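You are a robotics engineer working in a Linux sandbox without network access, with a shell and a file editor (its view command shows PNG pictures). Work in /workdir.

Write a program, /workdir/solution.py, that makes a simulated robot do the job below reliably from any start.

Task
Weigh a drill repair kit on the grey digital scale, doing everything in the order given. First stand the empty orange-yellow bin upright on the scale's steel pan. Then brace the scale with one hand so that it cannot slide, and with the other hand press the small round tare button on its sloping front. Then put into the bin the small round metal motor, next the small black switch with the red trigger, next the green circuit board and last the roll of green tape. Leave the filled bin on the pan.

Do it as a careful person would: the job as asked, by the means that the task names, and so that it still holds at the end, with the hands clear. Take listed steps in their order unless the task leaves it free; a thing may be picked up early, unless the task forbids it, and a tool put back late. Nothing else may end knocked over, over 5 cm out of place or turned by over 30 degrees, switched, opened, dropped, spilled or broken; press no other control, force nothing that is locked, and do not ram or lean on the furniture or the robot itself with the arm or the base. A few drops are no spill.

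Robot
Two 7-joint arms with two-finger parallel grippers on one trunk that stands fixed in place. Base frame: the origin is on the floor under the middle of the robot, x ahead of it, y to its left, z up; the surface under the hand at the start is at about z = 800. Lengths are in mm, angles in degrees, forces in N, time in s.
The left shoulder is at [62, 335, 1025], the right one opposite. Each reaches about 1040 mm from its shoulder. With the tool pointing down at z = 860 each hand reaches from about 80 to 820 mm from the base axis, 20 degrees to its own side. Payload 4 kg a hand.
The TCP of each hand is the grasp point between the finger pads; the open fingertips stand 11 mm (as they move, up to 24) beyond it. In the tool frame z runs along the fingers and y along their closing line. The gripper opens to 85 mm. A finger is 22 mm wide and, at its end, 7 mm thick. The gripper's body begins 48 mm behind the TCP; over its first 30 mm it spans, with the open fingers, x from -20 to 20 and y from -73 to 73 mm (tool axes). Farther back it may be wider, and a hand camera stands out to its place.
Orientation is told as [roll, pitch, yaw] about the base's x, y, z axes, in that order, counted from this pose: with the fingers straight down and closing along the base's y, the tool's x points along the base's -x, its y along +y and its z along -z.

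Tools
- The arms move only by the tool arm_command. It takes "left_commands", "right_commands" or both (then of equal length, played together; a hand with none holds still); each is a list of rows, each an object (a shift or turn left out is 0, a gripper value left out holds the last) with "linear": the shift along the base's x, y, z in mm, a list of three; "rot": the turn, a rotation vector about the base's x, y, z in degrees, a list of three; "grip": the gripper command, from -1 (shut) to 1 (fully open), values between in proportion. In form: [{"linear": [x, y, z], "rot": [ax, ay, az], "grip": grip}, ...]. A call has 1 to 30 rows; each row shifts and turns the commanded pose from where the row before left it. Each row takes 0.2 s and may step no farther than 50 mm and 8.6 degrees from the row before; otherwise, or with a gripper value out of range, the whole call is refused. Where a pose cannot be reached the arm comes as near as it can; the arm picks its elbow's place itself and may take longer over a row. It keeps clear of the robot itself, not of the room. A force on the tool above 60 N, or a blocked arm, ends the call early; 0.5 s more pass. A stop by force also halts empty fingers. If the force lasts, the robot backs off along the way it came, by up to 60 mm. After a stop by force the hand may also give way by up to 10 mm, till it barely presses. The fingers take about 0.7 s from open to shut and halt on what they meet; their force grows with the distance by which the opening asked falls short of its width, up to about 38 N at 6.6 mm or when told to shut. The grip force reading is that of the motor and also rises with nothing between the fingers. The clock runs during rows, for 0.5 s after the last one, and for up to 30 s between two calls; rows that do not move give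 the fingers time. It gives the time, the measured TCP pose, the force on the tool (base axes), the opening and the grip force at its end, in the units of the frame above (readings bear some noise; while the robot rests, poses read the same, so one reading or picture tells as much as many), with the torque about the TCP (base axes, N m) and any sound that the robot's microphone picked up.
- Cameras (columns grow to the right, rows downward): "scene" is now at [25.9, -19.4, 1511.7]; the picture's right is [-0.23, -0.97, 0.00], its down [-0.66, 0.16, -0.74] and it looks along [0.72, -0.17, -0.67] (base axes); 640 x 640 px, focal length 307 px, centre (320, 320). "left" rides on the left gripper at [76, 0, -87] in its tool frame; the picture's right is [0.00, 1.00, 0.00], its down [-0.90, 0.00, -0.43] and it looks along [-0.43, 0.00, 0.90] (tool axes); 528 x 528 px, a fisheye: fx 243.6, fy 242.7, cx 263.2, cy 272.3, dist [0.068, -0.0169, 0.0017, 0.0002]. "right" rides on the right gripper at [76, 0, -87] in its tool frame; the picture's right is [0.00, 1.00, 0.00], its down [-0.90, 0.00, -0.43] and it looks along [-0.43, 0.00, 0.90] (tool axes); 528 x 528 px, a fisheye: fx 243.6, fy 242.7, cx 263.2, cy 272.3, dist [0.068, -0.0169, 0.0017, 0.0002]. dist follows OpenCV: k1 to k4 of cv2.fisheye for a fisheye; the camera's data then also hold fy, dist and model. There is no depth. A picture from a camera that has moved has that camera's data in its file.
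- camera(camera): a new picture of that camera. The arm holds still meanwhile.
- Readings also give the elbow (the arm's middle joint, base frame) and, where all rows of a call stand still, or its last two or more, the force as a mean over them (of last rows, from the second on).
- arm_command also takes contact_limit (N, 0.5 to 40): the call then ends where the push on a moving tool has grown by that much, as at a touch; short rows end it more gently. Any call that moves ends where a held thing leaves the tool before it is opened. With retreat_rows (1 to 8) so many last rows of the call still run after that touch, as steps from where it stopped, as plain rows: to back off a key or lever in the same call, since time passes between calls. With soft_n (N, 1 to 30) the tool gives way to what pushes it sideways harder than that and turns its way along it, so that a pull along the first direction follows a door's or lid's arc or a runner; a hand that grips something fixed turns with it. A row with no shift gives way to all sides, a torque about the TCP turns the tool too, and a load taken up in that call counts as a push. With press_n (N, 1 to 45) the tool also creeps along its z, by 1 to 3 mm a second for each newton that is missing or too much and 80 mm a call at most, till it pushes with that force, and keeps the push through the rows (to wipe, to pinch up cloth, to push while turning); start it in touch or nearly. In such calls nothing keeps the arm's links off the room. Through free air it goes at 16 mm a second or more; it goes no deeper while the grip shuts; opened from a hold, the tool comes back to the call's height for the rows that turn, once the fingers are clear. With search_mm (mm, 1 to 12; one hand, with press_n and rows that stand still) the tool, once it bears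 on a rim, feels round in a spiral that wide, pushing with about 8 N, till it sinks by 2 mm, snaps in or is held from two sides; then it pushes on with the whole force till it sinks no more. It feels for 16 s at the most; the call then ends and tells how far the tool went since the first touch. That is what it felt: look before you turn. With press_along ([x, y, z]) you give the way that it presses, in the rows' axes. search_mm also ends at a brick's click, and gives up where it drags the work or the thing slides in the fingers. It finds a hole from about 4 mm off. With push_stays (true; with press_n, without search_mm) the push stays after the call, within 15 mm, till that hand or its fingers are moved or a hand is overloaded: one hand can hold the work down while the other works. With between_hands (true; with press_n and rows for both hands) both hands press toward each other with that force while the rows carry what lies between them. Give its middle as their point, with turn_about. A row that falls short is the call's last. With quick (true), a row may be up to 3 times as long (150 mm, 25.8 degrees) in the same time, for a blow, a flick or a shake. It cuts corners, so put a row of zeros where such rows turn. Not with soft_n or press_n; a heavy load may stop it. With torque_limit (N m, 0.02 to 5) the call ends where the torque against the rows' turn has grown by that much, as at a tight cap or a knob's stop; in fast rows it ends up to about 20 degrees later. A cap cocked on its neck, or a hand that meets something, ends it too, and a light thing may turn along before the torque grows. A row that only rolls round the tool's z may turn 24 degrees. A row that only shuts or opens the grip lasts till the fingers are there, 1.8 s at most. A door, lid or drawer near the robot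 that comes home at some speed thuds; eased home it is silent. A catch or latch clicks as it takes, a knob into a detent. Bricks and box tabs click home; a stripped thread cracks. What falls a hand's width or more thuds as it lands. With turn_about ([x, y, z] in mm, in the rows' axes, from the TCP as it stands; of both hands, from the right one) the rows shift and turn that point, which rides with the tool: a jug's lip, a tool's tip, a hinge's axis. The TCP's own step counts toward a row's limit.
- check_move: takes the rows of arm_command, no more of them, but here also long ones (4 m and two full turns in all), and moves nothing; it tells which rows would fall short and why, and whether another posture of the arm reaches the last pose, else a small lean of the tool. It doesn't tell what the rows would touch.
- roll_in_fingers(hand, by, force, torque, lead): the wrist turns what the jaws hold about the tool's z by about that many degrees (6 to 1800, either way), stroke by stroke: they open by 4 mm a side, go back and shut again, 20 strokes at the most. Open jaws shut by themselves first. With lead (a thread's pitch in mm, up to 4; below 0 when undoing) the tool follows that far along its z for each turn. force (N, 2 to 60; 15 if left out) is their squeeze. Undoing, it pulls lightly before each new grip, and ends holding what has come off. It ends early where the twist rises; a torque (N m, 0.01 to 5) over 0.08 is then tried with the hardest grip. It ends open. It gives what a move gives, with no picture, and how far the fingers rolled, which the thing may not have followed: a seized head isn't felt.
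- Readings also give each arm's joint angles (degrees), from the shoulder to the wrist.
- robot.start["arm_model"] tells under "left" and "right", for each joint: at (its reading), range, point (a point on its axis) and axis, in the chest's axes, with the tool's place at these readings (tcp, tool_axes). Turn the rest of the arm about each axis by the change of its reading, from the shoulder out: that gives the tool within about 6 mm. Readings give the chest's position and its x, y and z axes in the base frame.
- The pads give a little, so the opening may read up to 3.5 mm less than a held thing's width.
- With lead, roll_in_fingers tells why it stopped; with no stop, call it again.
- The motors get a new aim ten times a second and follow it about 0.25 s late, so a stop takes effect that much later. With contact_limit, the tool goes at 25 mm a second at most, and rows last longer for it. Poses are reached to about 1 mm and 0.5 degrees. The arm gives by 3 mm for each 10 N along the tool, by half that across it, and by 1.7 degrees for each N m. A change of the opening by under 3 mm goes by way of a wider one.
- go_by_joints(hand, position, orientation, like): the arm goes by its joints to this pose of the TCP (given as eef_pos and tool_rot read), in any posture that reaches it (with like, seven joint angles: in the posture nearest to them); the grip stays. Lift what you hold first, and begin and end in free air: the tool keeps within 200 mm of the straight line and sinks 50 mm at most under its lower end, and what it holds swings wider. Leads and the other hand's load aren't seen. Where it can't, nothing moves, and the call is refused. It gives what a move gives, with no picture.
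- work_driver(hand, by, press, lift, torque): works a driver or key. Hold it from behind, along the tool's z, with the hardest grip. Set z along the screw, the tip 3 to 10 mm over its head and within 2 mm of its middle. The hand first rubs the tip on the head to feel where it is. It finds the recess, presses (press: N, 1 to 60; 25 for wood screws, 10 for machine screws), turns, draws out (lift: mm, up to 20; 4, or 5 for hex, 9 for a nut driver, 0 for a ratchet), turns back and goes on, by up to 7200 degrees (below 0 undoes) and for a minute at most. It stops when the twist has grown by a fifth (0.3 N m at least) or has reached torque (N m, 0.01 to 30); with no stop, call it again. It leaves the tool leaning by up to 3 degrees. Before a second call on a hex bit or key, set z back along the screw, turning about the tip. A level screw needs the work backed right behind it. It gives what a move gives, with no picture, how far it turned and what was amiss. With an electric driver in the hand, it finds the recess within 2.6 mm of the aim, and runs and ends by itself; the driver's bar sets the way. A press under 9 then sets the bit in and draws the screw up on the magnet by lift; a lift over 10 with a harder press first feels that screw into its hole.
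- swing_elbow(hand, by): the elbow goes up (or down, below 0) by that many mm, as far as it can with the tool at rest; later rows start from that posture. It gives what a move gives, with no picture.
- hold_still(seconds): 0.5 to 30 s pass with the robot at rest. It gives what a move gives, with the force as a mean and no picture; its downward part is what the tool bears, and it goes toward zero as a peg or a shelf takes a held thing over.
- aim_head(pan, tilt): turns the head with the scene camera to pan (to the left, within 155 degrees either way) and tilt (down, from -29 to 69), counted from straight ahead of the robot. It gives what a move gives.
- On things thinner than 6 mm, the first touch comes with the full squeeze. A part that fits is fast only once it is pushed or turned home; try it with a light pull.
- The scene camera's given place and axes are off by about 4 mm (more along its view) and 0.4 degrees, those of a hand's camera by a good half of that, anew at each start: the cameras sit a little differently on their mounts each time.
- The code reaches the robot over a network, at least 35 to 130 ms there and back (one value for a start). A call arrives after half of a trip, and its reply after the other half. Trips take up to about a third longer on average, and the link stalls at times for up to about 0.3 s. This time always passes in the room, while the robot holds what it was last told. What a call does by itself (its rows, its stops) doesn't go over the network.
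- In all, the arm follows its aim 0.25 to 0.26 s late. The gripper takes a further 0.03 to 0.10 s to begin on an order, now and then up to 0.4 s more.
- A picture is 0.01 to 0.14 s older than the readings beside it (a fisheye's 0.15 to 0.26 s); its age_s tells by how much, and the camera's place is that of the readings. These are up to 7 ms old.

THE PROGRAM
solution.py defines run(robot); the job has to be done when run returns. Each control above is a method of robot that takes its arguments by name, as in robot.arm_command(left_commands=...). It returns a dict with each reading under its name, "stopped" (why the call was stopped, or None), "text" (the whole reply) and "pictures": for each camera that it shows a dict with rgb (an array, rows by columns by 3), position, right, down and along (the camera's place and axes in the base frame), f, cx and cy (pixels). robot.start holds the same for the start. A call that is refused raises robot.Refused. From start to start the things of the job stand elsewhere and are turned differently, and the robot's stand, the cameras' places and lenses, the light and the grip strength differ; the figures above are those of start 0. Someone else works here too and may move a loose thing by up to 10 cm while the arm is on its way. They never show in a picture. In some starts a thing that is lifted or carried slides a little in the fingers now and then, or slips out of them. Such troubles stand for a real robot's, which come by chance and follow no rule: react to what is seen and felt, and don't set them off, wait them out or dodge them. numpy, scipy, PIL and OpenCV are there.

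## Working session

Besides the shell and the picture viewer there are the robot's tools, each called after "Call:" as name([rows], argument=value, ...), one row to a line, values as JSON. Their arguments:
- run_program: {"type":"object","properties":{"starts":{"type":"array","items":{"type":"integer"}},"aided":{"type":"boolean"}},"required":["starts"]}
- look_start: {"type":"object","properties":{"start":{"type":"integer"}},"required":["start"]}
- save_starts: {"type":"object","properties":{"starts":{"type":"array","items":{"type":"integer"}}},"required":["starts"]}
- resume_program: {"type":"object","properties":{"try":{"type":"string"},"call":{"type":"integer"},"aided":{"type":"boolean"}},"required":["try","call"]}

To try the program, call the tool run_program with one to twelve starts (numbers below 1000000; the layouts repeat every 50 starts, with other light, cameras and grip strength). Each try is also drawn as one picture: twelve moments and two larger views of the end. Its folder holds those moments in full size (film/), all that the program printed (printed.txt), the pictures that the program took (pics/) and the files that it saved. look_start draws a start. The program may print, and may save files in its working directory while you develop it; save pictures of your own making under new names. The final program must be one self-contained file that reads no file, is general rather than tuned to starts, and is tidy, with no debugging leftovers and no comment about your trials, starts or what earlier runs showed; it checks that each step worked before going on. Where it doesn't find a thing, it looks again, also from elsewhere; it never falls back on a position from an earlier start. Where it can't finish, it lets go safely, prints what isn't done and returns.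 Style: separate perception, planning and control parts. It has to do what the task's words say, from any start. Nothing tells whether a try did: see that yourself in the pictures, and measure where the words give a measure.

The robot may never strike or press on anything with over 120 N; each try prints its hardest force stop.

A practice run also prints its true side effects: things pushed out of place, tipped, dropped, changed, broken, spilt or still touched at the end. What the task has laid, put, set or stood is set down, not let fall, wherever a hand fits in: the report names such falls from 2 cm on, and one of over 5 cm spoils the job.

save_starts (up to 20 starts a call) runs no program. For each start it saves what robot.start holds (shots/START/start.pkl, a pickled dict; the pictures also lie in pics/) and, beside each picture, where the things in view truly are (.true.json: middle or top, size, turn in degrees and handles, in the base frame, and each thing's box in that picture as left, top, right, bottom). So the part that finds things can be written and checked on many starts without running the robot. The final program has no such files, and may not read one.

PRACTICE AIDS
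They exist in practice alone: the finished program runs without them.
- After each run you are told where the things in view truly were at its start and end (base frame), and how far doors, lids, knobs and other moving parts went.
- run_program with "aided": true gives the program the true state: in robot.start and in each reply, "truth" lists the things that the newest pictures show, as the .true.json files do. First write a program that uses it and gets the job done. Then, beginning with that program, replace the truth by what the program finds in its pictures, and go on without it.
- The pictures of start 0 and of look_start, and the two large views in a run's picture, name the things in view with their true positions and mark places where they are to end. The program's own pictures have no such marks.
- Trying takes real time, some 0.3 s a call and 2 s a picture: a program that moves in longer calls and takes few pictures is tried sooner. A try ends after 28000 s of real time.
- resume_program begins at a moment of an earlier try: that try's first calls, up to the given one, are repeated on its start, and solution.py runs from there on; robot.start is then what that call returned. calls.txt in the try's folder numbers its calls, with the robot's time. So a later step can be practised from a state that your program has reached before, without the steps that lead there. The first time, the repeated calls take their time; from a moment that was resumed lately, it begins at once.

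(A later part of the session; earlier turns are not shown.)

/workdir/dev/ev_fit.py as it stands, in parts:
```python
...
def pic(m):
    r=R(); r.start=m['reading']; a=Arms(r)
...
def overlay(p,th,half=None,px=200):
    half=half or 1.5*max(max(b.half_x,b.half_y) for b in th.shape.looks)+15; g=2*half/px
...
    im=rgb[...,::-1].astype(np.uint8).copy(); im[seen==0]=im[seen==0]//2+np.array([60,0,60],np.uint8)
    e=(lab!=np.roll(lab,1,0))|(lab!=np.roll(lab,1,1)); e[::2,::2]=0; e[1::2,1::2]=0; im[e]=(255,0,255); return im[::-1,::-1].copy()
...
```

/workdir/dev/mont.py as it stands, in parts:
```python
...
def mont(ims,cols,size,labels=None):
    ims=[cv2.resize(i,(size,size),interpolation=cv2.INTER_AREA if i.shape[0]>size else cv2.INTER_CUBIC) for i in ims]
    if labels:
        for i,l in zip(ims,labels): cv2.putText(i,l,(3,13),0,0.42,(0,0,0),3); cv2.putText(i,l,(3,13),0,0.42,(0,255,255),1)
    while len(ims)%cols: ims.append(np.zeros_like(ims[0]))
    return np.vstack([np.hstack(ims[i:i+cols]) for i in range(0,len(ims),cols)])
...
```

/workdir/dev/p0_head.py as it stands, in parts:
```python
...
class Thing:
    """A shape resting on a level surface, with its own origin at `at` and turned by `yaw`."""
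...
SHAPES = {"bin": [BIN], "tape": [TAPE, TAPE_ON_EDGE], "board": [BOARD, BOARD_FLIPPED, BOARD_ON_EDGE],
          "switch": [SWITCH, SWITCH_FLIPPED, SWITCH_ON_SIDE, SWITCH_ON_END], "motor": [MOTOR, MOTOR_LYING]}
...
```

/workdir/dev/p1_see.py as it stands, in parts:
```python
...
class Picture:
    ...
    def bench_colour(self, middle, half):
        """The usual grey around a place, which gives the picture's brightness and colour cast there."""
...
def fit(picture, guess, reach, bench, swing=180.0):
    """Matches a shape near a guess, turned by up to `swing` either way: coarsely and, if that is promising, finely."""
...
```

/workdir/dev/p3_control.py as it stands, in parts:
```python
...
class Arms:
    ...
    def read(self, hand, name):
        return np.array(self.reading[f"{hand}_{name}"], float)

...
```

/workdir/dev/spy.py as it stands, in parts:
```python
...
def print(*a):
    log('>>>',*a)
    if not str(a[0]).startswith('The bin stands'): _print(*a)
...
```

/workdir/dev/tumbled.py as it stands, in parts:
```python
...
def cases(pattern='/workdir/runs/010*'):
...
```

```bash
cd /workdir && cat dev/p4_job.py
```

```text
# =====================================================================================
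# The job: what is known of the bench, how things are handled, and the steps in their order
# =====================================================================================

ATTEMPTS = 8
HEAD_VIEWS = ((3.0, 45.0), (25.0, 50.0), (-25.0, 50.0))
LOOKOUTS = (("left", (480.0, 320.0)), ("right", (480.0, -300.0)), ("left", (520.0, 40.0)))
BENCH_MIDDLE, BENCH_RADIUS = np.array([560.0, 50.0, TABLE]), 680.0
BRACE_FORCE, BUTTON_FORCE = 15.0, 8.0

# What a hand carries: how it is held and where it was taken from.
Load = namedtuple("Load", "hold origin")


class Setback(Exception):
    """An attempt has failed; the step may be tried again."""


class Bench:
    """Where the scale and the resting things were last seen."""

    def __init__(self):
        self.scale = self.scale_from_head = None
        self.things, self.sightings, self.missing = {}, [], set(SHAPES)

    def note(self, thing):
        self.things[thing.shape.name] = thing
        self.missing.discard(thing.shape.name)
        self.sightings.append(thing)

    def take(self, name):
        self.missing.add(name)
        return self.things.pop(name)

    def neighbours(self, name):
        """The things on which this one cannot lie."""
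        return [thing for key, thing in self.things.items()
                if key != name and (thing.on_bench() or "bin" not in (key, name))]

    def contents(self):
        """The parts that lie in the bin on the pan."""
        bin_ = self.things.get("bin")
        return [thing for name, thing in self.things.items()
                if name != "bin" and bin_ and not thing.on_bench() and covers(bin_, thing.at)]

    def low(self, but=()):
        return np.vstack([self.scale.prisms()] + [thing.prisms() for name, thing in self.things.items() if name not in but])

    def tall(self):
        return back_of_bench(self.scale, self.sightings)

    def obstacles(self, but=()):
        return np.vstack([self.low(but), self.tall()])

    def seek(self, picture, name):
        """Looks for a thing all over the bench and the pan; tells whether it is seen."""
        grounds = ((BENCH_MIDDLE, BENCH_RADIUS), (self.scale.at + PAN_HEIGHT * UP, 190.0))
        seen = best_of(find(picture, SHAPES[name], *ground, self.scale, self.neighbours(name)) for ground in grounds)
        if seen:
            self.note(seen)
        return bool(seen)

    def review(self, picture, name):
        """Looks at a thing again and gives how far it has moved, with all that lies in it."""
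        before, contents = self.things[name], self.contents() if name == "bin" else []
        seen = find_again(picture, before, SHAPES[name], self.scale, self.neighbours(name))
        if seen is None:
            self.missing.add(name)
            raise Setback(f"the {name} is no longer where it was")
        self.note(seen)
        for part in contents:
            part = part.moved_with(before, seen)
            self.note(best_of([find_in_place(picture, part)]) or part)
        return distance_between(before, seen)

    def review_scale(self, picture):
        """Compares the scale in a picture of the head camera with the one before; gives how far it has moved."""
        seen = find_scale_again(picture, self.scale_from_head, 120.0) or find_scale(picture)
        if seen is None:
            raise Setback("the scale is not in sight")
        moved = distance_between(self.scale_from_head, seen)
        if moved > 9:
            self.scale, self.scale_from_head = self.scale.moved_with(self.scale_from_head, seen), seen
        return moved


class Handler:
    """Moves the hands among the things, searches, picks up and sets down, checking each move."""

    def __init__(self, arms, bench):
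        self.arms, self.bench = arms, bench
        self.load, self.failed_poses = None, []

    def go(self, hand, goal):
        """Takes a hand, and what it holds, to a pose by a clear path."""
        loaded = self.load and self.load.hold.hand == hand
        balls = hand_balls(self.arms.opening(hand))
        if loaded:
            balls = np.vstack([balls, load_balls(self.load.hold, self.load.origin.shape)])
        step = 28.0 if loaded else 40.0
        there = self.arms.follow(hand, plan_path(hand, self.arms.pose(hand), goal, balls, self.bench.low(), self.bench.tall()), step)
        stopped = self.arms.reading["stopped"]
        self.check_load()
        if stopped:
            raise Setback(f"the {hand} arm has met something on its way")
        self.arms.raise_elbow(hand)
        there = there or self.arms.follow(hand, [goal], step)
        self.check_load()
        if not there:
            self.failed_poses.append((hand, goal))
            raise Setback(f"the {hand} arm falls short")

    def park(self, hands=HANDS):
        for hand in hands:
            if not self.arms.is_at(hand, home(hand), within=15.0):
                self.go(hand, home(hand))
                if np.abs(self.arms.read(hand, "joint angles") - posture(hand, home(hand))[0]).max() > 35:
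                    self.arms.go_by_joints(hand, home(hand))

    def travel(self, hand, goal, opening):
        """Takes an empty hand to a pose, with the other one out of its way."""
        self.park([other(hand)])
        if abs(self.arms.opening(hand) - opening) > 1.5:
            self.arms.set_opening(hand, opening)
        self.go(hand, goal)

    def views(self):
        """Pictures of the bench from one place after another."""
        for hand in HANDS:
            if self.bench.scale and not self.arms.is_at(hand, home(hand), within=15.0):
                yield self.arms.picture(hand)
        if self.bench.scale:
            self.park()
        for view in HEAD_VIEWS:
            self.arms.aim_head(*view)
            picture = self.arms.picture("scene")
            if self.bench.scale is None:
                self.bench.scale = self.bench.scale_from_head = find_scale(picture)
            if self.bench.scale:
                yield picture
                yield from (self.arms.picture(hand) for hand in HANDS if view == HEAD_VIEWS[0])
        for hand, place in LOOKOUTS if self.bench.scale else ():
            self.travel(hand, ToolPose(np.array([*place, 1060.0]), 0.0, 20.0), FULL_OPENING)
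            yield self.arms.picture(hand)

    def locate(self, names):
        """Searches for those of the things whose place is not known."""
        missing = [name for name in names if name in self.bench.missing]
        for picture in self.views() if missing else ():
            missing = [name for name in missing if not self.bench.seek(picture, name)]
            if not missing:
                return
        if missing:
            raise Setback(f"the {' and the '.join(missing) if self.bench.scale else 'scale'} cannot be found")

    def holds_for(self, thing, but):
        """The ways to pick a thing up; those like one that has failed come last."""
        def penalty(hold):
            pose = raised(holding(hold, thing), HOVER)
            return 15.0 * sum(hand == hold.hand and np.linalg.norm(failed.at - pose.at) < 15
                              and abs(wrap(failed.heading - pose.heading)) < 20 for hand, failed in self.failed_poses)

        holds = possible_holds(thing, self.bench.obstacles(but))
        return sorted((hold._replace(cost=hold.cost + penalty(hold)) for hold in holds), key=lambda hold: hold.cost)

    def aim(self, name, hold, allowed):
        """The gripping pose by a new look at the thing, which must not have moved by more than is allowed."""
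        moved = self.bench.review(self.arms.picture(hold.hand), name)
        if moved > allowed:
            self.arms.wait(1.0)
            self.bench.review(self.arms.picture(hold.hand), name)
            raise Setback(f"the {name} is not where it was seen")
        return holding(hold, self.bench.things[name])

    def pick(self, name, hold):
        """Closes the fingers on a thing in the planned hold, looking again as the hand comes nearer."""
        hand, shape = hold.hand, self.bench.things[name].shape
        self.travel(hand, raised(holding(hold, self.bench.things[name]), HOVER), hold.opening)
        pose = self.aim(name, hold, 25.0)
        near = shape.bulk[0].high - hold.grip.tips + 14.0
        self.arms.follow(hand, [raised(pose, HOVER), raised(pose, near)], 25.0)
        pose = self.aim(name, hold, 9.0)
        if np.linalg.norm((self.arms.pose(hand).at - pose.at)[:2]) > 3:
            self.arms.follow(hand, [raised(pose, near)])
        self.arms.feel_toward(hand, pose.at, 5.0)
        if self.arms.is_at(hand, pose, within=7.0):
            self.arms.set_opening(hand, 0.0)
            if self.arms.grips(hand, hold.grip.width):
                self.load = Load(hold, self.bench.take(name))
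                return
            self.arms.set_opening(hand, hold.opening)
        self.failed_poses.append((hand, raised(pose, HOVER)))
        raise Setback(f"the fingers have missed the {name}")

    def lift(self):
        self.arms.shift(self.load.hold.hand, 25.0 * UP, 10.0)
        self.check_load()

    def check_load(self):
        if self.load and not self.arms.grips(self.load.hold.hand, self.load.hold.grip.width):
            (hold, origin), self.load = self.load, None
            self.arms.set_opening(hold.hand, hold.opening)
            raise Setback(f"the {origin.shape.name} has slipped out of the fingers")

    def hover(self, goal):
        self.go(self.load.hold.hand, raised(holding(self.load.hold, goal), HOVER))

    def set_down(self, goal, highest=18.0):
        """Lowers the load till it touches and lets go there; tells whether it touched at about the goal's height."""
        hand, pose = self.load.hold.hand, holding(self.load.hold, goal)
        touched = self.arms.feel_toward(hand, pose.at - 14 * UP, 3.0)
        self.check_load()
        height = self.arms.pose(hand).at[2] - pose.at[2]
        if touched and height < highest:
            self.release(goal)
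            return True
        self.arms.shift(hand, max(HOVER - height, 5.0) * UP)
        self.check_load()
        return False

    def release(self, place):
        hold, self.load = self.load.hold, None
        self.arms.set_opening(hold.hand, hold.grip.width + (24.0 if place.shape is BIN else RELEASE_PLAY))
        self.arms.shift(hold.hand, HOVER * UP)
        self.bench.note(place)

    def clear_hands(self):
        """Puts back what is carried and lifts the hands off whatever they are at."""
        if self.load:
            origin = self.load.origin
            self.hover(origin)
            if not self.set_down(origin, highest=HOVER):
                raise Setback(f"the {origin.shape.name} cannot be put back")
        for hand in HANDS:
            height = self.arms.pose(hand).at[2]
            if height < TABLE + 220:
                self.arms.shift(hand, HOVER * UP)


class Job:
    """The steps of the job. Each raises a Setback unless it has been seen or felt to work."""

    def __init__(self, robot):
        self.arms, self.bench = Arms(robot), Bench()
        self.handler = Handler(self.arms, self.bench)
        self.untared_width = None

    def persist(self, step, *arguments):
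        """Tries a step till it works; gives the last setback if it does not."""
        setback = None
        for _ in range(ATTEMPTS):
            try:
                if setback:
                    self.handler.clear_hands()
                return step(*arguments)
            except Setback as reason:
                setback = reason
                log("SETBACK", reason)
        return setback

    def survey(self):
        waiting = [hand for hand in HANDS if not (self.arms.is_at(hand, home(hand)) or self.arms.go_by_joints(hand, home(hand)))]
        if not all(self.arms.go_by_joints(hand, home(hand)) for hand in waiting):
            raise Setback("the arms cannot get out of the head camera's view")
        self.handler.locate(SHAPES)
        hand, pose = plan_scale_view(self.bench.scale)
        self.handler.travel(hand, pose, FULL_OPENING)
        seen = find_scale_again(self.arms.picture(hand), self.bench.scale, 30.0)
        self.bench.scale = seen or self.bench.scale

    def check_scale(self):
        self.arms.aim_head(*HEAD_VIEWS[0])
        return self.bench.review_scale(self.arms.picture("scene"))

    def view_bin(self, hand):
        """Looks at the bin on the pan from close by; gives the picture and how far the bin has moved."""
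        pose = self.arms.pose(hand)
        self.handler.go(hand, plan_bin_view(hand, self.bench.things["bin"], pose.heading, pose.tilt))
        picture = self.picture_past_load(hand)
        return picture, self.bench.review(picture, "bin")

    def picture_past_load(self, hand):
        picture, load = self.arms.picture(hand), self.handler.load
        if load:
            picture.hide(placed(load_balls(load.hold, load.origin.shape), self.arms.pose(hand)) + [0, 0, 12, 12])
        return picture

    def bin_overhangs(self):
        bin_ = self.bench.things["bin"]
        return bin_.on_bench() or pan_margin(self.bench.scale, bin_.at, bin_.yaw) < -6

    def stand_bin_on_pan(self):
        """Carries the bin onto the pan or, if it stands there over the edge, slides it wholly on."""
        self.handler.locate(["bin"])
        if self.bin_overhangs():
            self.check_scale()
        if not self.bin_overhangs():
            return
        bin_, scale = self.bench.things["bin"], self.bench.scale
        plan = plan_bin(bin_, self.handler.holds_for(bin_, ["bin"]), scale)
        if plan is None:
            raise Setback("the bin is out of reach")
        hold, goal = plan
        contents = self.bench.contents()
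        self.handler.pick("bin", hold)
        if bin_.on_bench():
            self.handler.lift()
            self.handler.hover(goal)
            if self.check_scale() > 9:
                goal = goal.moved_with(scale, self.bench.scale)
                self.handler.hover(goal)
            if not self.handler.set_down(goal, highest=30.0):
                raise Setback("the bin does not come to rest on the pan")
        else:
            self.arms.follow(hold.hand, [holding(hold, goal)], 6.0)
            self.handler.check_load()
            self.handler.release(goal)
            for part in contents:
                self.bench.note(self.bench.things[part.shape.name].moved_with(bin_, goal))
        self.view_bin(hold.hand)
        if self.bin_overhangs():
            raise Setback("the bin is not wholly on the pan")

    def tare(self):
        self.handler.park()
        self.check_scale()
        self.stand_bin_on_pan()
        self.handler.park()
        scale = self.bench.scale
        self.untared_width = self.untared_width or display_width(self.arms.picture("scene"), scale)
        plan = plan_tare(scale, np.vstack([scale.prisms([PAN]), self.bench.things["bin"].prisms()]))
        if plan is None:
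            raise Setback("the tare button is out of reach")
        bracer, brace, press = plan
        presser, axis = other(bracer), turned(BUTTON_AXIS, scale.yaw)
        for hand in HANDS:
            self.arms.set_opening(hand, 0.0)
        self.handler.go(presser, press._replace(at=press.at - 60 * axis))
        brace = brace._replace(at=brace.at + self.button_offset(presser))
        self.handler.go(bracer, raised(brace, 40.0))
        if not (self.arms.feel_toward(bracer, brace.at - 15 * UP, 4.0) and self.arms.is_at(bracer, brace, within=12.0)
                and self.arms.push(bracer, -UP, BRACE_FORCE, 2.0, keep=True) > BRACE_FORCE / 2):
            raise Setback("the scale cannot be braced")
        button = press.at + self.button_offset(presser)
        self.arms.follow(presser, [press._replace(at=button - 22 * axis)], 20.0)
        clicks = self.arms.clicks
        if self.arms.force_along(bracer, -UP) > BRACE_FORCE / 2 and self.arms.feel_toward(presser, button + 12 * axis, 3.0):
            self.arms.push(presser, axis, BUTTON_FORCE, 1.4)
        self.arms.shift(presser, -50 * axis)
        self.arms.wait(1.5)
        self.arms.shift(bracer, 50 * UP)
        self.handler.park()
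        width = display_width(self.arms.picture("scene"), scale)
        if not (width < 0.85 * self.untared_width if width and self.untared_width else self.arms.clicks > clicks):
            raise Setback("the scale has not taken the tare")

    def button_offset(self, hand):
        offset = find_button(self.arms.picture(hand), self.bench.scale)
        if offset is None:
            raise Setback("the tare button is not where it was expected")
        return offset

    def plan_place(self, part, holds, margin=0.0):
        """The hold and the place in the bin for a part, chosen so that the later parts fit in too; or None."""
        bench, bin_, name = self.bench, self.bench.things["bin"], part.shape.name
        walls = bin_.prisms(bin_walls(42.0, 60.0, margin))
        fixed = np.vstack([walls, bench.scale.prisms(MAST)] + [thing.prisms() for thing in bench.contents()])
        spots = [Spots(part.shape, holds, bin_, fixed)]
        if not len(spots[0].cost):
            return None
        for index in range(PARTS.index(name) + 1, len(PARTS)):
            if PARTS[index] in bench.things:
                later, obstacles = bench.things[PARTS[index]], bench.obstacles(PARTS[:index + 1])
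                relay = plan_relay(later, possible_holds(later, obstacles), bin_, bench.scale, obstacles)
                spots.append(Spots(later.shape, possible_holds(relay[1] if relay else later, obstacles), bin_, fixed))
        return plan_packing([spot for spot in spots if len(spot.cost)], bin_)[0]

    def is_in_bin(self, name):
        return self.bench.things.get(name) in self.bench.contents()

    def put_into_bin(self, name):
        self.handler.locate(["bin", name])
        if self.is_in_bin(name):
            return
        self.stand_bin_on_pan()
        part = self.bench.things[name]
        relay = plan_relay(part, self.handler.holds_for(part, [name]), self.bench.things["bin"], self.bench.scale,
                           self.bench.obstacles([name]))
        if relay:
            self.move_on_bench(name, *relay)
            part = self.bench.things[name]
        plan = self.plan_place(part, self.handler.holds_for(part, [name]))
        if plan is None:
            raise Setback(f"no hand can take the {name} to the bin")
        hold, goal = plan
        self.handler.pick(name, hold)
        self.handler.lift()
        self.lay_in_bin(hold, goal)
        self.confirm_in_bin(name, hold.hand)

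    def move_on_bench(self, name, hold, place):
        self.handler.pick(name, hold)
        self.handler.lift()
        self.handler.hover(place)
        if not self.handler.set_down(place):
            raise Setback(f"the {name} does not come to rest on the bench")
        self.bench.review(self.arms.picture(hold.hand), name)

    def lay_in_bin(self, hold, goal):
        """Takes the load to its place in the bin, following the bin if that is moved, and sets it down."""
        hand, margin, alarmed = hold.hand, 0.0, False
        for _ in range(ATTEMPTS):
            before, pose = self.bench.things["bin"], holding(hold, goal)
            self.handler.go(hand, plan_bin_view(hand, before, pose.heading, pose.tilt))
            moved = self.bench.review(self.picture_past_load(hand), "bin")
            goal = goal.moved_with(before, self.bench.things["bin"])
            if moved > 15:
                alarmed = False
                continue
            if margin or strain_with_hover(hand, holding(hold, goal)) > 25:
                plan = self.plan_place(goal, [hold], margin)
                if plan is None:
                    break
                goal = plan[1]
            self.handler.hover(goal)
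            if not alarmed and not stands_still(self.picture_past_load(hand), self.bench.things["bin"]):
                alarmed = True
            elif self.handler.set_down(goal):
                return
            else:
                margin += 4.0
        raise Setback(f"there is no place for the {goal.shape.name} in the bin")

    def confirm_in_bin(self, name, hand):
        """Looks whether a part that was let go in the bin lies there."""
        part, before = self.bench.things[name], self.bench.things["bin"]
        picture = self.view_bin(hand)[0]
        bin_, others = self.bench.things["bin"], [thing for thing in self.bench.contents() if thing.shape.name != name]
        seen = find_again(picture, part.moved_with(before, bin_), SHAPES[name], self.bench.scale, others)
        patch = None if seen else find_newcomer(picture, bin_, others)
        self.bench.take(name)
        if seen or patch is not None:
            self.bench.note(seen or Thing(part.shape, patch, part.yaw))
        if not self.is_in_bin(name):
            raise Setback(f"the {name} is not seen in the bin")

    def finish(self):
        """Leaves the filled bin wholly on the pan, with the hands clear."""
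        self.stand_bin_on_pan()
        self.handler.park()


def run(robot):
    job = Job(robot)
    steps = ([("find the scale, the bin and the parts", job.survey), ("stand the bin on the pan", job.stand_bin_on_pan),
              ("tare the scale", job.tare)] + [(f"put the {name} into the bin", job.put_into_bin, name) for name in PARTS]
             + [("leave the filled bin wholly on the pan", job.finish)])
    for index, (_, step, *arguments) in enumerate(steps):
        try:
            trouble = job.persist(step, *arguments)
        except robot.Refused as refusal:
            trouble = refusal
        if trouble:
            if job.bench.scale:
                job.persist(job.handler.clear_hands)
                job.persist(job.handler.park)
            print(f"Stopped because {trouble}. Not done: " + "; ".join(step[0] for step in steps[index:]) + ".")
            return
    print("The bin stands on the tared scale with the motor, the switch, the board and the tape in it.")
```

```bash
cd /workdir && cat dev/tumbled.py dev/ev_lump.py dev/x_drop.py dev/spy.py dev/ev_fit.py; ls dev runs
```

```text
import sys; args=sys.argv[1:]
exec(open('/workdir/dev/ev_fit.py').read().split("if __name__")[0])
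def cases(pattern='/workdir/runs/010*'):
    out=[]
    for d in sorted(glob.glob(pattern)):
        M=data.items(d); S=[i for i,m in enumerate(M) if m['camera']=='scene' and m['tag']=='drop']
        for i in S:
            if i+2>=len(M) or M[i+1]['tag']!='drop': continue
            tcp=np.array(M[i+1]['reading'][M[i+1]['camera']+'_eef_pos'])
            c=[(np.linalg.norm(np.array(t['centre'][:2])-tcp[:2]),n,t) for n in PARTS for t in M[i+1]['truth'] if t['name']==N[n]]
            _,n,t=min(c,key=lambda x:x[0])
            out.append((d,n,t,M[i-1],M[i],M[i+1],M[i+2],M))
    return out
if __name__=='__main__':
    ims=[];labs=[]
    for d,n,t,a,s,h,h2,M in cases():
        if t['tilt']<10 or (n=='tape' and t['tilt']>170): continue
        at=np.array([*t['centre'][:2],815.])
        for m in (h,h2,s):
            rgb,seen=pic(m).from_above(at,70.,0.7); ims.append(rgb[::-1,::-1,::-1].astype(np.uint8).copy()); labs.append(f"{d[-2:]} {n} t{t['tilt']} y{t['yaw']}")
    cv2.imwrite('/workdir/dev/m0.png',mont(ims,9,200,labs))
import sys
exec(open('/workdir/dev/tumbled.py').read().split("if __name__=='__main__':\n    ims")[0])
def lumps(picture, middle, radius, bench, show=False):
    grain = 3.0
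    rgb, seen = picture.from_above(middle + 20 * UP, radius + 60, grain)
    edges, steepness = edge_field(rgb, 1.0)
    strong = ramp(steepness, 0.015, 0.07) * cv2.erode(seen, np.ones((5, 5), np.uint8))
    aligned = np.linalg.norm(blurred(unit(edges) * strong[..., None], 6.0), axis=2)
    calm = blurred(material_maps(rgb, bench, steepness, 1.0)["bench"] * seen, 18.0) / (blurred(seen, 18.0) + 0.05)
    score = (blurred(strong, 6.0) - aligned) * calm ** 2
    if show: return np.hstack([rgb[...,::-1].astype(np.uint8),cv2.cvtColor(np.clip(score*1500,0,255).astype(np.uint8),cv2.COLOR_GRAY2BGR)])
    peaks = np.argwhere((score == cv2.dilate(score, np.ones((13, 13), np.uint8))) & (score > 0.005))
    shifts = grain * (peaks[np.argsort(-score[tuple(peaks.T)])] - len(score) // 2)
    return [middle + [*shift, 0.0] for shift in shifts if np.hypot(*shift) < radius]
MID=np.array([560.,50,800])
def rank(m,n,sc,at,others):
    p=pic(m); L=lumps(p,MID,680,p.bench_colour(MID,680))
    L=[l for l in L if may_rest(p,Thing(MOTOR,l,0),sc,others)]
    d=[np.linalg.norm((l-at)[:2]) for l in L]; i=[k for k,x in enumerate(d) if x<45]
    return f'{i[0]}({d[i[0]]:.0f})' if i else f'-({min(d+[999]):.0f})'
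def known(m,n):
    out=[]
    for k in SH:
        t=[t for t in m['truth'] if t['name']==N[k]]
        if k not in(n,'scale') and t: out.append(Thing(SH[k],[*t[0]['centre'][:2],800],t[0]['yaw']))
    return out
if __name__=='__main__':
    for d,n,t,a,s,h,h2,M in cases():
        if t['tilt']<10 and n!='motor': continue
        sc=true(M[0],'scale'); at=np.array(t['centre'])
        print(d[-2:],n,t['tilt'],[rank(m,n,sc,at,known(s,n)) for m in (a,s,h,h2)])
    o=[]
    for d in sorted(glob.glob('/workdir/runs/00[789]*')):
        M=data.items(d); m=M[0]; t=true(m,'motor')
        if t: o.append(d.split('start')[1]+':'+rank(m,'motor',true(m,'scale'),t.at,known(m,'motor')))
    print(o)

def run(robot):
    job=Job(robot); job.persist(job.survey); H=job.handler; A=job.arms; B=job.bench
    rng=np.random.default_rng(int(abs(B.scale.at[0]*7+B.scale.at[1])))
    for name in PARTS:
        def drop():
            H.locate([name]); part=B.things[name]; hold=H.holds_for(part,[name])[0]; H.pick(name,hold); H.lift()
            hand=hold.hand; p=A.pose(hand); front=B.scale.to_base([rng.choice([-175,-260,-300]),rng.uniform(-110,110),0])
            to=front-p.at; to[2]=0; way=unit(to); z=p.at[2]-25+rng.uniform(110,190)
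            start=p._replace(at=np.array([*(front-45*way)[:2],z]),tilt=p.tilt+rng.uniform(-12,12))
            if strain(hand,start)>100: start=raised(p,z-p.at[2])
            H.go(hand,start)
            H.load=None
            A.command(hand,[{'linear':(20*way).tolist(),'grip':1.0}]*4); A.wait(3.0)
            A.picture(hand); H.park(); A.picture('scene'); t=_TRUE[name]
            print(name,[int(v) for v in t['centre']],'tilt',t['tilt'],t['foot_top_z'],'from',np.round(B.scale.to_own(front)[0]),np.round(np.array(t['centre'][:2])-front[:2]))
            at=np.array([*t['centre'][:2],800.])
            B.things[name]=Thing(MOTOR._replace(name=name),at,0); B.missing.discard(name)
            if t['centre'][2]>790:
                O=sorted([(float(strain(h,q))+rng.uniform(0,3),h,q) for h in HANDS for hd in range(-90,91,30) for q in [ToolPose(at+[0,0,125.],hd,float(rng.choice([10,20,27,34])))]],key=lambda o:o[0])
                _,h,q=O[0]; H.travel(h,q,85.); A.picture(h); H.travel(h,raised(q,130),85.); A.picture(h)
        job.persist(drop)

import pickle as _pickle, sys as _sys, time as _time, traceback as _tb
_LOG=open('log.txt','w'); _print=print
def log(*a):
    _print(*a,file=_LOG,flush=True)
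    if a[0]=='SETBACK': _print(_SPY[0].n,*a[1:])
def print(*a):
    log('>>>',*a)
    if not str(a[0]).startswith('The bin stands'): _print(*a)
_SPY=[]; _TRUE={}
class _Spy:
    SHORT={'drill motor':'motor','trigger switch':'switch','controller board':'board','insulating tape':'tape','parts bin':'bin','counting scale pan':'pan','counting scale tare button':'button'}
    def __init__(s, r):
        s.r=r; s.start=r.start; s.Refused=r.Refused; s.n=0; s.meta=[]; s.last=r.start; s.seen={}
    def __getattr__(s, name):
        def call(**kw):
            s.n+=1
            f=_sys._getframe(1); tag=[]
            while f and f.f_code.co_name!='run':
                if f.f_code.co_name not in ('command','call','<listcomp>','<genexpr>','picture','persist','picture_past_load'): tag.append(f.f_code.co_name)
                f=f.f_back
            tag='/'.join(tag[::-1])
            try: out=getattr(s.r,name)(**kw)
            except s.r.Refused as e: print(s.n,tag,'REFUSED',e); raise
            if name=='camera':
                ch=''
                for t in out.get('truth') or []:
                    k=s.SHORT.get(t['name'])
                    if k:
                        _TRUE[k]=t
                        v=(tuple(t.get('centre') or t.get('top')),t.get('yaw'),t.get('tilt'),t.get('now') if k=='button' else None)
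                        if s.seen.get(k)!=v: ch+=f' {k}:{[int(x) for x in v[0]]} y{v[1]} t{v[2]}'+(f' now{v[3]}' if k=='button' else '')
                        s.seen[k]=v
                log(s.n,tag,'PIC',kw['camera'],ch)
                s.meta.append(dict(n=s.n,tag=tag,camera=kw['camera'],truth=out.get('truth'),reading={k:v for k,v in s.last.items() if k not in('pictures','text','truth','arm_model')}))
            else:
                s.last=out
                h=kw.get('hand') or ('left' if 'left_commands' in kw else 'right')
                q=[int(round(x)) for x in out[h+'_joint angles']]
                st=(out['stopped'] or '').split('\n')[0][:90]
                extra=[l for l in out['text'].split('\n') if 'sound' in l or 'heard' in l or 'short' in l]
                log(s.n,tag,h[0].upper(),'t',out['clock'],out[h+'_eef_pos'],[int(round(x)) for x in out[h+'_tool_rot']],'F',out[h+'_ft_force'],'op',out[h+'_opening'],'q',q,st,*[e[:160] for e in extra])
            return out
        return call
_note=Bench.note
def _noted(self,th):
    t=_TRUE.get(th.shape.name); e=''
    if t: e=f"err {np.round(th.at[:2]-t['centre'][:2],1)} {wrap(th.yaw-t['yaw']):.0f} t{t['tilt']}"
    log('      note',th.shape.name,SHAPES[th.shape.name].index(th.shape),np.round(th.at),round(th.yaw),f's{th.score:.2f}',e); _note(self,th)
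Bench.note=_noted
_set=Handler.set_down
def _setdown(self,goal,**kw):
    hold=self.load.hold; feel=self.arms.feel_toward
    def spy(hand,place,force):
        r=feel(hand,place,force); log('      SET',goal.shape.name,r,np.round(self.arms.pose(hand).at-holding(hold,goal).at,1)); return r
    self.arms.feel_toward=spy
    try: return _set(self,goal,**kw)
    finally: del self.arms.feel_toward
Handler.set_down=_setdown
_run=run
def run(robot):
    spy=_Spy(robot); _SPY.append(spy); t0=_time.process_time()
    try: _run(spy)
    except Exception: print(_tb.format_exc())
    log('CPU',_time.process_time()-t0)
    _pickle.dump(spy.meta,open('meta.pkl','wb'))
import sys,glob,time; sys.path.insert(0,'/workdir/dev')
import data
from mont import mont
for f in ['p0_head.py','p1_see.py','p2_plan.py','p3_control.py']: exec(open('/workdir/dev/'+f).read())
N={'motor':'drill motor','switch':'trigger switch','board':'controller board','tape':'insulating tape','bin':'parts bin','scale':'counting scale pan'}
SH={'motor':MOTOR,'switch':SWITCH,'board':BOARD,'tape':TAPE,'bin':BIN,'scale':SCALE}
class R: pass
def pic(m):
    r=R(); r.start=m['reading']; a=Arms(r)
    return Picture(data.load(m['file']),a.balls())
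def true(m,name):
    t=[t for t in m['truth'] if t['name']==N[name]]
    if not t: return None
    t=t[0]
    if name=='scale': return Thing(SCALE,[*t['top'][:2],800],t['yaw']+90)
    if t['tilt']>6: return None
    return Thing(SH[name],[*t['centre'][:2],t['foot_top_z'][0]],t['yaw'])
def overlay(p,th,half=None,px=200):
    half=half or 1.5*max(max(b.half_x,b.half_y) for b in th.shape.looks)+15; g=2*half/px
    rgb,seen=p.from_above(th.at+th.shape.face*UP,half,g); lab,_=draw(p,th,half,g,th.at+th.shape.face*UP)
    im=rgb[...,::-1].astype(np.uint8).copy(); im[seen==0]=im[seen==0]//2+np.array([60,0,60],np.uint8)
    e=(lab!=np.roll(lab,1,0))|(lab!=np.roll(lab,1,1)); e[::2,::2]=0; e[1::2,1::2]=0; im[e]=(255,0,255); return im[::-1,::-1].copy()
def err(a,b):
    per=a.shape.period or 0
    return a.at[:2]-b.at[:2], (0 if not per else (a.yaw-b.yaw+per/2)%per-per/2)
if __name__=='__main__':
    rng=np.random.default_rng(0); ims=[]; labs=[]
    for d in sys.argv[1:]:
        M=data.items(d)
        P=[m for m in M if m['tag']=='put_into_bin/pick']
        cases=[(M[0],n) for n in SH]+[([m for m in M if m['tag']=='stand_bin_on_pan/check_scale'][0],'scale'),([m for m in M if m['tag']=='stand_bin_on_pan/pick'][0],'bin')]
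        for n in PARTS: cases+=[(m,n) for m in P if true(m,n) and np.linalg.norm(true(m,n).at[:2]-m['reading'][m['camera']+'_eef_pos'][:2])<25][:1]
        for m,n in cases:
            p=pic(m); t=true(m,n)
            if t is None: continue
            t0=time.time(); g=Thing(t.shape,t.at+[*rng.uniform(-12,12,2),0],t.yaw+rng.uniform(-10,10))
            f=fit(p,g,20,p.bench_colour(t.at,200),20 if n=='scale' else None); e,a=err(f,t)
            print(d[-8:],m['camera'],n,np.round(e,1),round(a,1),round(f.score,2),getattr(f,'terms',''),round(time.time()-t0,2))
            ims.append(overlay(p,f)); labs.append(f'{n} {f.score:.2f}')
    cv2.imwrite('/workdir/dev/m0.png',mont(ims,6,250,labs))
dev:
a.txt
again_t0.pkl
again_t9.pkl
avg.py
b.txt
base.py
crops.py
crops2.py
ctx.py
data.py
ev.py
ev_again.py
ev_fit.py
ev_hand.py
ev_lump.py
ev_more.py
ev_prop.py
ev_survey.py
geo.py
lay.py
m0.png
m1.png
m2.png
mk_aided.sh
mk_dev.sh
mont.py
p0_head.bak
p0_head.py
p1_see.bak
p1_see.py
p1_truth.py
p2_plan.bak
p2_plan.py
p3_control.py
p4_job.bak
p4_job.py
rep_again.py
show_fit.py
show_true.py
spy.py
t0.txt
t1.txt
tplan.py
tumbled.py
x_drop.py

runs:
004_start0
005_start0
006_start0
007_start0
007_start1
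007_start2
007_start3
008_start10
008_start11
008_start12
008_start13
008_start14
008_start15
008_start16
008_start4
008_start5
008_start6
008_start7
008_start9
009_start10
009_start2
009_start21
009_start8
010_start17
010_start18
010_start22
010_start27
010_start31
010_start37
```

```bash
cd /workdir && export OMP_NUM_THREADS=1 OPENBLAS_NUM_THREADS=1 && python3 dev/tumbled.py && python3 - <<'E'
import sys
sys.argv=['x']
exec(open('/workdir/dev/tumbled.py').read().split("if __name__=='__main__':\n    ims")[0])
for d,n,t,a,s,h,h2,M in cases():
    print(d[-2:],n,{k:t[k] for k in t if k not in('name','box')})
E
```

```text
17 motor {'centre': [490.0, 218.0, 828.0], 'size': [38.0, 38.0, 57.0], 'yaw': 99.0, 'tilt': 0, 'foot_top_z': [800.0, 857.0]}
17 switch {'centre': [511.0, 66.0, 809.0], 'size': [34.0, 42.0, 18.0], 'yaw': 159.0, 'tilt': 0, 'foot_top_z': [800.0, 818.0]}
17 board {'centre': [428.0, 158.0, 809.0], 'size': [70.0, 46.0, 18.0], 'yaw': -113.0, 'tilt': 0, 'foot_top_z': [800.0, 818.0]}
17 tape {'centre': [529.0, 286.0, 809.0], 'size': [62.0, 62.0, 19.0], 'yaw': -46.0, 'tilt': 180, 'foot_top_z': [800.0, 819.0]}
18 motor {'centre': [426.0, 49.0, 819.0], 'size': [38.0, 38.0, 57.0], 'yaw': -129.0, 'tilt': 90, 'foot_top_z': [796.0, 842.0]}
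18 switch {'centre': [521.0, -39.0, 809.0], 'size': [34.0, 42.0, 18.0], 'yaw': 45.0, 'tilt': 180, 'foot_top_z': [800.0, 818.0]}
18 board {'centre': [533.0, 100.0, 809.0], 'size': [70.0, 46.0, 18.0], 'yaw': 99.0, 'tilt': 0, 'foot_top_z': [800.0, 818.0]}
18 tape {'centre': [481.0, 175.0, 809.0], 'size': [62.0, 62.0, 19.0], 'yaw': -164.0, 'tilt': 180, 'foot_top_z': [800.0, 819.0]}
22 motor {'centre': [554.0, 262.0, 828.0], 'size': [38.0, 38.0, 57.0], 'yaw': 38.0, 'tilt': 0, 'foot_top_z': [800.0, 857.0]}
22 switch {'centre': [586.0, 196.0, 815.0], 'size': [34.0, 42.0, 18.0], 'yaw': -156.0, 'tilt': 23, 'foot_top_z': [800.0, 830.0]}
22 board {'centre': [588.0, -181.0, 809.0], 'size': [70.0, 46.0, 18.0], 'yaw': -157.0, 'tilt': 0, 'foot_top_z': [800.0, 818.0]}
22 board {'centre': [538.0, 113.0, 809.0], 'size': [70.0, 46.0, 18.0], 'yaw': -178.0, 'tilt': 0, 'foot_top_z': [800.0, 818.0]}
22 tape {'centre': [528.0, 171.0, 831.0], 'size': [62.0, 62.0, 19.0], 'yaw': 110.0, 'tilt': 90, 'foot_top_z': [788.0, 874.0]}
27 motor {'centre': [572.0, 122.0, 819.0], 'size': [38.0, 38.0, 57.0], 'yaw': -72.0, 'tilt': 90, 'foot_top_z': [792.0, 846.0]}
27 switch {'centre': [638.0, 128.0, 809.0], 'size': [34.0, 42.0, 18.0], 'yaw': 27.0, 'tilt': 180, 'foot_top_z': [800.0, 818.0]}
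27 board {'centre': [663.0, 72.0, 816.0], 'size': [70.0, 46.0, 18.0], 'yaw': -21.0, 'tilt': 147, 'foot_top_z': [789.0, 843.0]}
27 tape {'centre': [605.0, 44.0, 809.0], 'size': [62.0, 62.0, 19.0], 'yaw': 78.0, 'tilt': 0, 'foot_top_z': [800.0, 819.0]}
31 motor {'centre': [357.0, 169.0, 819.0], 'size': [38.0, 38.0, 57.0], 'yaw': -65.0, 'tilt': 90, 'foot_top_z': [798.0, 840.0]}
31 switch {'centre': [557.0, 103.0, 809.0], 'size': [34.0, 42.0, 18.0], 'yaw': -59.0, 'tilt': 180, 'foot_top_z': [800.0, 818.0]}
31 board {'centre': [518.0, -10.0, 809.0], 'size': [70.0, 46.0, 18.0], 'yaw': -67.0, 'tilt': 0, 'foot_top_z': [800.0, 818.0]}
31 tape {'centre': [556.0, 28.0, 809.0], 'size': [62.0, 62.0, 19.0], 'yaw': -61.0, 'tilt': 0, 'foot_top_z': [800.0, 819.0]}
37 motor {'centre': [511.0, 364.0, 828.0], 'size': [38.0, 38.0, 57.0], 'yaw': 67.0, 'tilt': 0, 'foot_top_z': [800.0, 857.0]}
37 switch {'centre': [550.0, 89.0, 821.0], 'size': [34.0, 42.0, 18.0], 'yaw': -110.0, 'tilt': 90, 'foot_top_z': [800.0, 842.0]}
37 board {'centre': [586.0, -39.0, 809.0], 'size': [70.0, 46.0, 18.0], 'yaw': 119.0, 'tilt': 0, 'foot_top_z': [800.0, 818.0]}
37 tape {'centre': [636.0, -22.0, 830.0], 'size': [62.0, 62.0, 19.0], 'yaw': 120.0, 'tilt': 57, 'foot_top_z': [788.0, 872.0]}
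```

View /workdir/dev/m0.png

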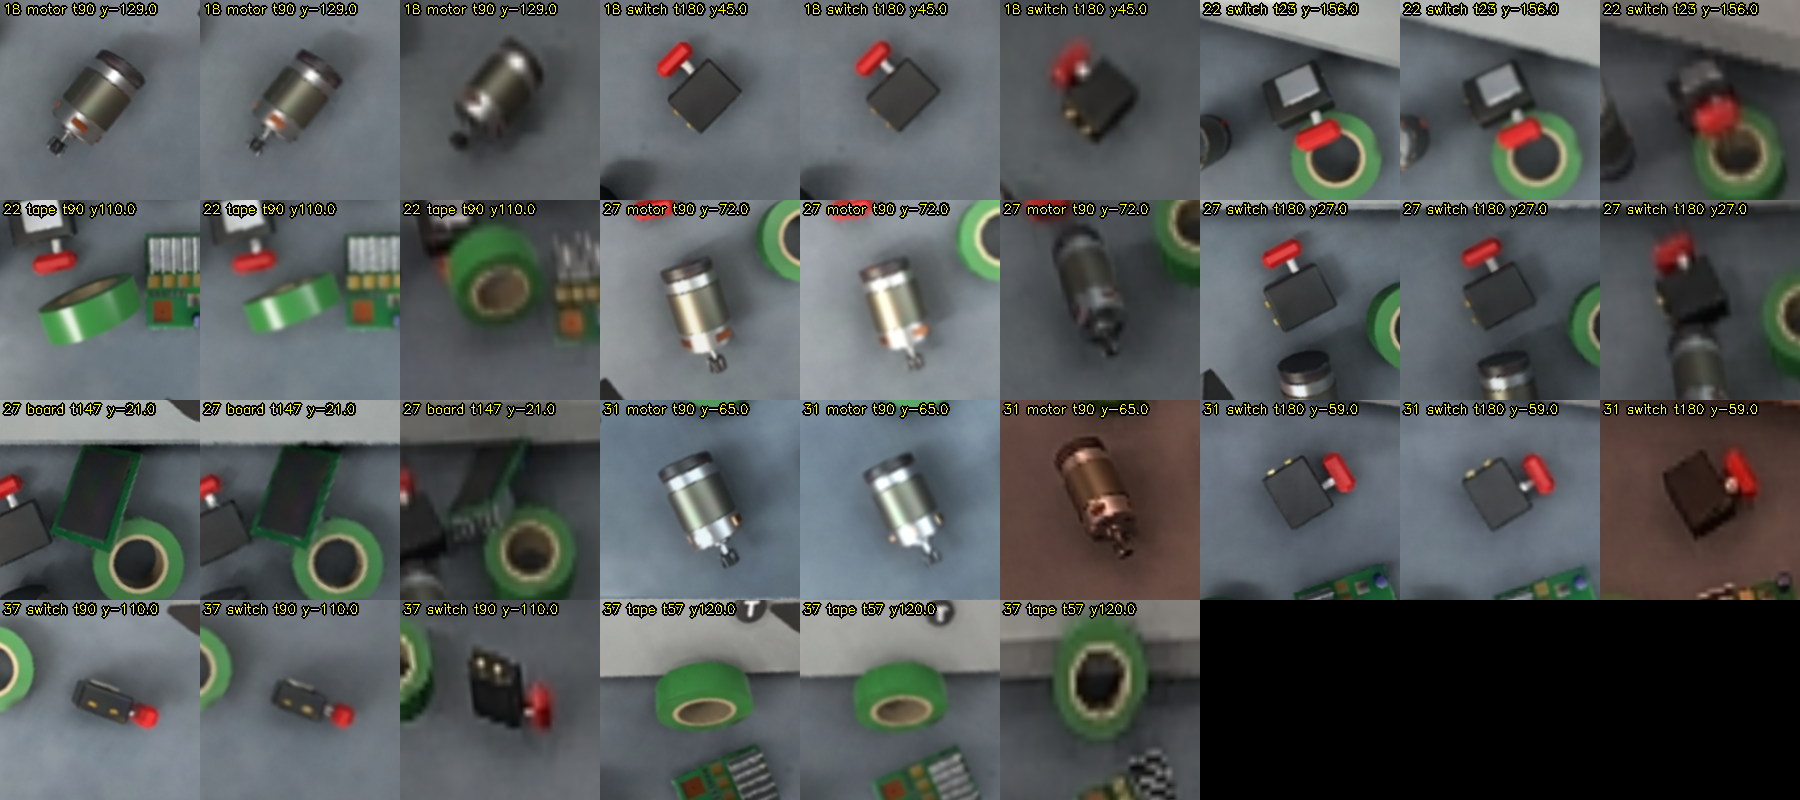

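```bash
cd /workdir && export OMP_NUM_THREADS=1 OPENBLAS_NUM_THREADS=1 && cat > dev/ev_tumb.py <<'E'
import sys
exec(open('/workdir/dev/tumbled.py').read().split("if __name__=='__main__':\n    ims")[0])
ims=[];labs=[]
for d,n,t,a,s,h,h2,M in cases(*args):
    tumb=not(t['tilt']<10 or (n=='tape' and t['tilt']>170))
    at=np.array([*t['centre'][:2],800.]); line=''
    for m in (h,h2,s):
        p=pic(m); b=p.bench_colour(at,200); t0=time.time()
        F=[fit(p,Thing(sh,at,0),20,b) for sh in SHAPES[n]]
        f=max(F,key=lambda f:f.score)
        line+=' | '+' '.join(f'{x.score:.2f}' for x in F)+f' e{np.round((f.at-at)[:2])}'
        if tumb and m is h: line+=str(f.terms)
        if tumb: ims.append(overlay(p,f,60)); labs.append(f'{d[-2:]} {n}{F.index(f)} {f.score:.2f}')
    print(d[-2:],n,int(t['tilt']),line)
cv2.imwrite('/workdir/dev/m0.png',mont(ims,9,200,labs))
E
python3 dev/ev_tumb.py
```

```text
17 motor 0  | 0.68 0.29 e[-1.  2.] | 0.70 0.32 e[0. 2.] | 0.66 0.38 e[-2. -4.]
17 switch 0  | 0.68 0.46 0.27 0.33 e[2. 0.] | 0.69 0.47 0.24 0.37 e[ 2. -1.] | 0.68 0.54 0.36 0.25 e[ 0. -2.]
17 board 0  | 0.63 0.35 0.28 e[2. 1.] | 0.64 0.31 0.32 e[ 1. -1.] | 0.56 0.30 0.30 e[ 0. -2.]
17 tape 180  | 0.74 0.26 e[-1.  2.] | 0.74 0.24 e[1. 2.] | 0.66 0.55 e[-1. -2.]
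18 motor 90  | 0.33 0.53 e[2. 2.]{'edges': 0.34, 'bench': 0.9, 'metal': 0.78, 'steel': 0.88, 'iron': 0.76} | 0.36 0.53 e[2. 3.] | 0.34 0.41 e[ -2. -12.]
18 switch 180  | 0.35 0.72 0.32 0.25 e[ 2. -2.]{'edges': 0.59, 'bench': 0.84, 'red': 0.9, 'dark': 0.92} | 0.40 0.72 0.47 0.30 e[ 3. -2.] | 0.33 0.60 0.45 0.37 e[2. 0.]
18 board 0  | 0.58 0.35 0.27 e[ 2. -3.] | 0.59 0.32 0.24 e[ 2. -3.] | 0.49 0.35 0.33 e[ 5. -2.]
18 tape 180  | 0.74 0.21 e[2. 2.] | 0.74 0.25 e[2. 3.] | 0.66 0.54 e[5. 0.]
22 motor 0  | 0.71 0.34 e[2. 3.] | 0.69 0.30 e[2. 2.] | 0.60 0.43 e[2. 0.]
22 switch 23  | 0.51 0.43 0.31 0.33 e[5. 3.]{'edges': 0.37, 'bench': 0.41, 'red': 0.87, 'dark': 0.89, 'plate': 0.8} | 0.55 0.41 0.31 0.32 e[6. 2.] | 0.31 0.30 0.23 0.20 e[18.  5.]
22 board 0  | 0.64 0.38 0.23 e[2. 4.] | 0.60 0.38 0.36 e[-2.  1.] | 0.44 0.27 0.26 e[ 5. -2.]
22 board 0  | 0.63 0.35 0.37 e[1. 3.] | 0.61 0.35 0.32 e[2. 4.] | 0.52 0.30 0.33 e[5. 0.]
22 tape 90  | 0.24 0.67 e[1. 3.]{'edges': 0.6, 'bench': 0.78, 'green': 0.71} | 0.21 0.61 e[2. 3.] | 0.47 0.53 e[2. 0.]
27 motor 90  | 0.36 0.43 e[-2. -2.]{'edges': 0.26, 'bench': 0.7, 'metal': 0.91, 'steel': 0.82, 'iron': 0.49} | 0.34 0.44 e[-1.  1.] | 0.40 0.40 e[-15.  -4.]
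27 switch 180  | 0.31 0.68 0.35 0.23 e[2. 1.]{'edges': 0.54, 'bench': 0.71, 'red': 0.9, 'dark': 0.92} | 0.33 0.70 0.39 0.26 e[2. 1.] | 0.32 0.54 0.33 0.52 e[8. 8.]
27 board 147  | 0.21 0.45 0.38 e[5. 5.]{'edges': 0.4, 'bench': 0.31, 'green': 0.58, 'dark': 0.76} | 0.23 0.44 0.37 e[5. 3.] | 0.32 0.35 0.33 e[17. -6.]
27 tape 0  | 0.73 0.28 e[1. 2.] | 0.73 0.27 e[2. 3.] | 0.67 0.56 e[8. 5.]
31 motor 90  | 0.30 0.49 e[ 2. -7.]{'edges': 0.3, 'bench': 0.77, 'metal': 0.89, 'steel': 0.78, 'iron': 0.73} | 0.35 0.41 e[ 3. -6.] | 0.35 0.43 e[2. 0.]
31 switch 180  | 0.34 0.63 0.42 0.39 e[5. 2.]{'edges': 0.46, 'bench': 0.76, 'red': 0.85, 'dark': 0.92} | 0.40 0.65 0.45 0.41 e[4. 2.] | 0.35 0.67 0.54 0.31 e[8. 2.]
31 board 0  | 0.62 0.31 0.30 e[ 1. -2.] | 0.62 0.32 0.39 e[ 2. -2.] | 0.50 0.30 0.27 e[8. 0.]
31 tape 0  | 0.69 0.27 e[-1. -1.] | 0.71 0.27 e[ 0. -3.] | 0.68 0.50 e[8. 0.]
37 motor 0  | 0.69 0.27 e[-2.  1.] | 0.71 0.34 e[-2.  2.] | 0.64 0.43 e[5. 2.]
37 switch 90  | 0.22 0.36 0.63 0.52 e[1. 2.]{'edges': 0.47, 'bench': 0.84, 'red': 0.84, 'dark': 0.88} | 0.28 0.38 0.63 0.45 e[0. 2.] | 0.36 0.51 0.64 0.25 e[2. 0.]
37 board 0  | 0.66 0.34 0.17 e[2. 2.] | 0.65 0.35 0.25 e[2. 0.] | 0.48 0.35 0.26 e[2. 0.]
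37 tape 57  | 0.30 0.39 e[ 13. -13.]{'edges': 0.25, 'bench': 0.54, 'green': 0.67} | 0.38 0.40 e[-7.  1.] | 0.53 0.44 e[12.  0.]
```

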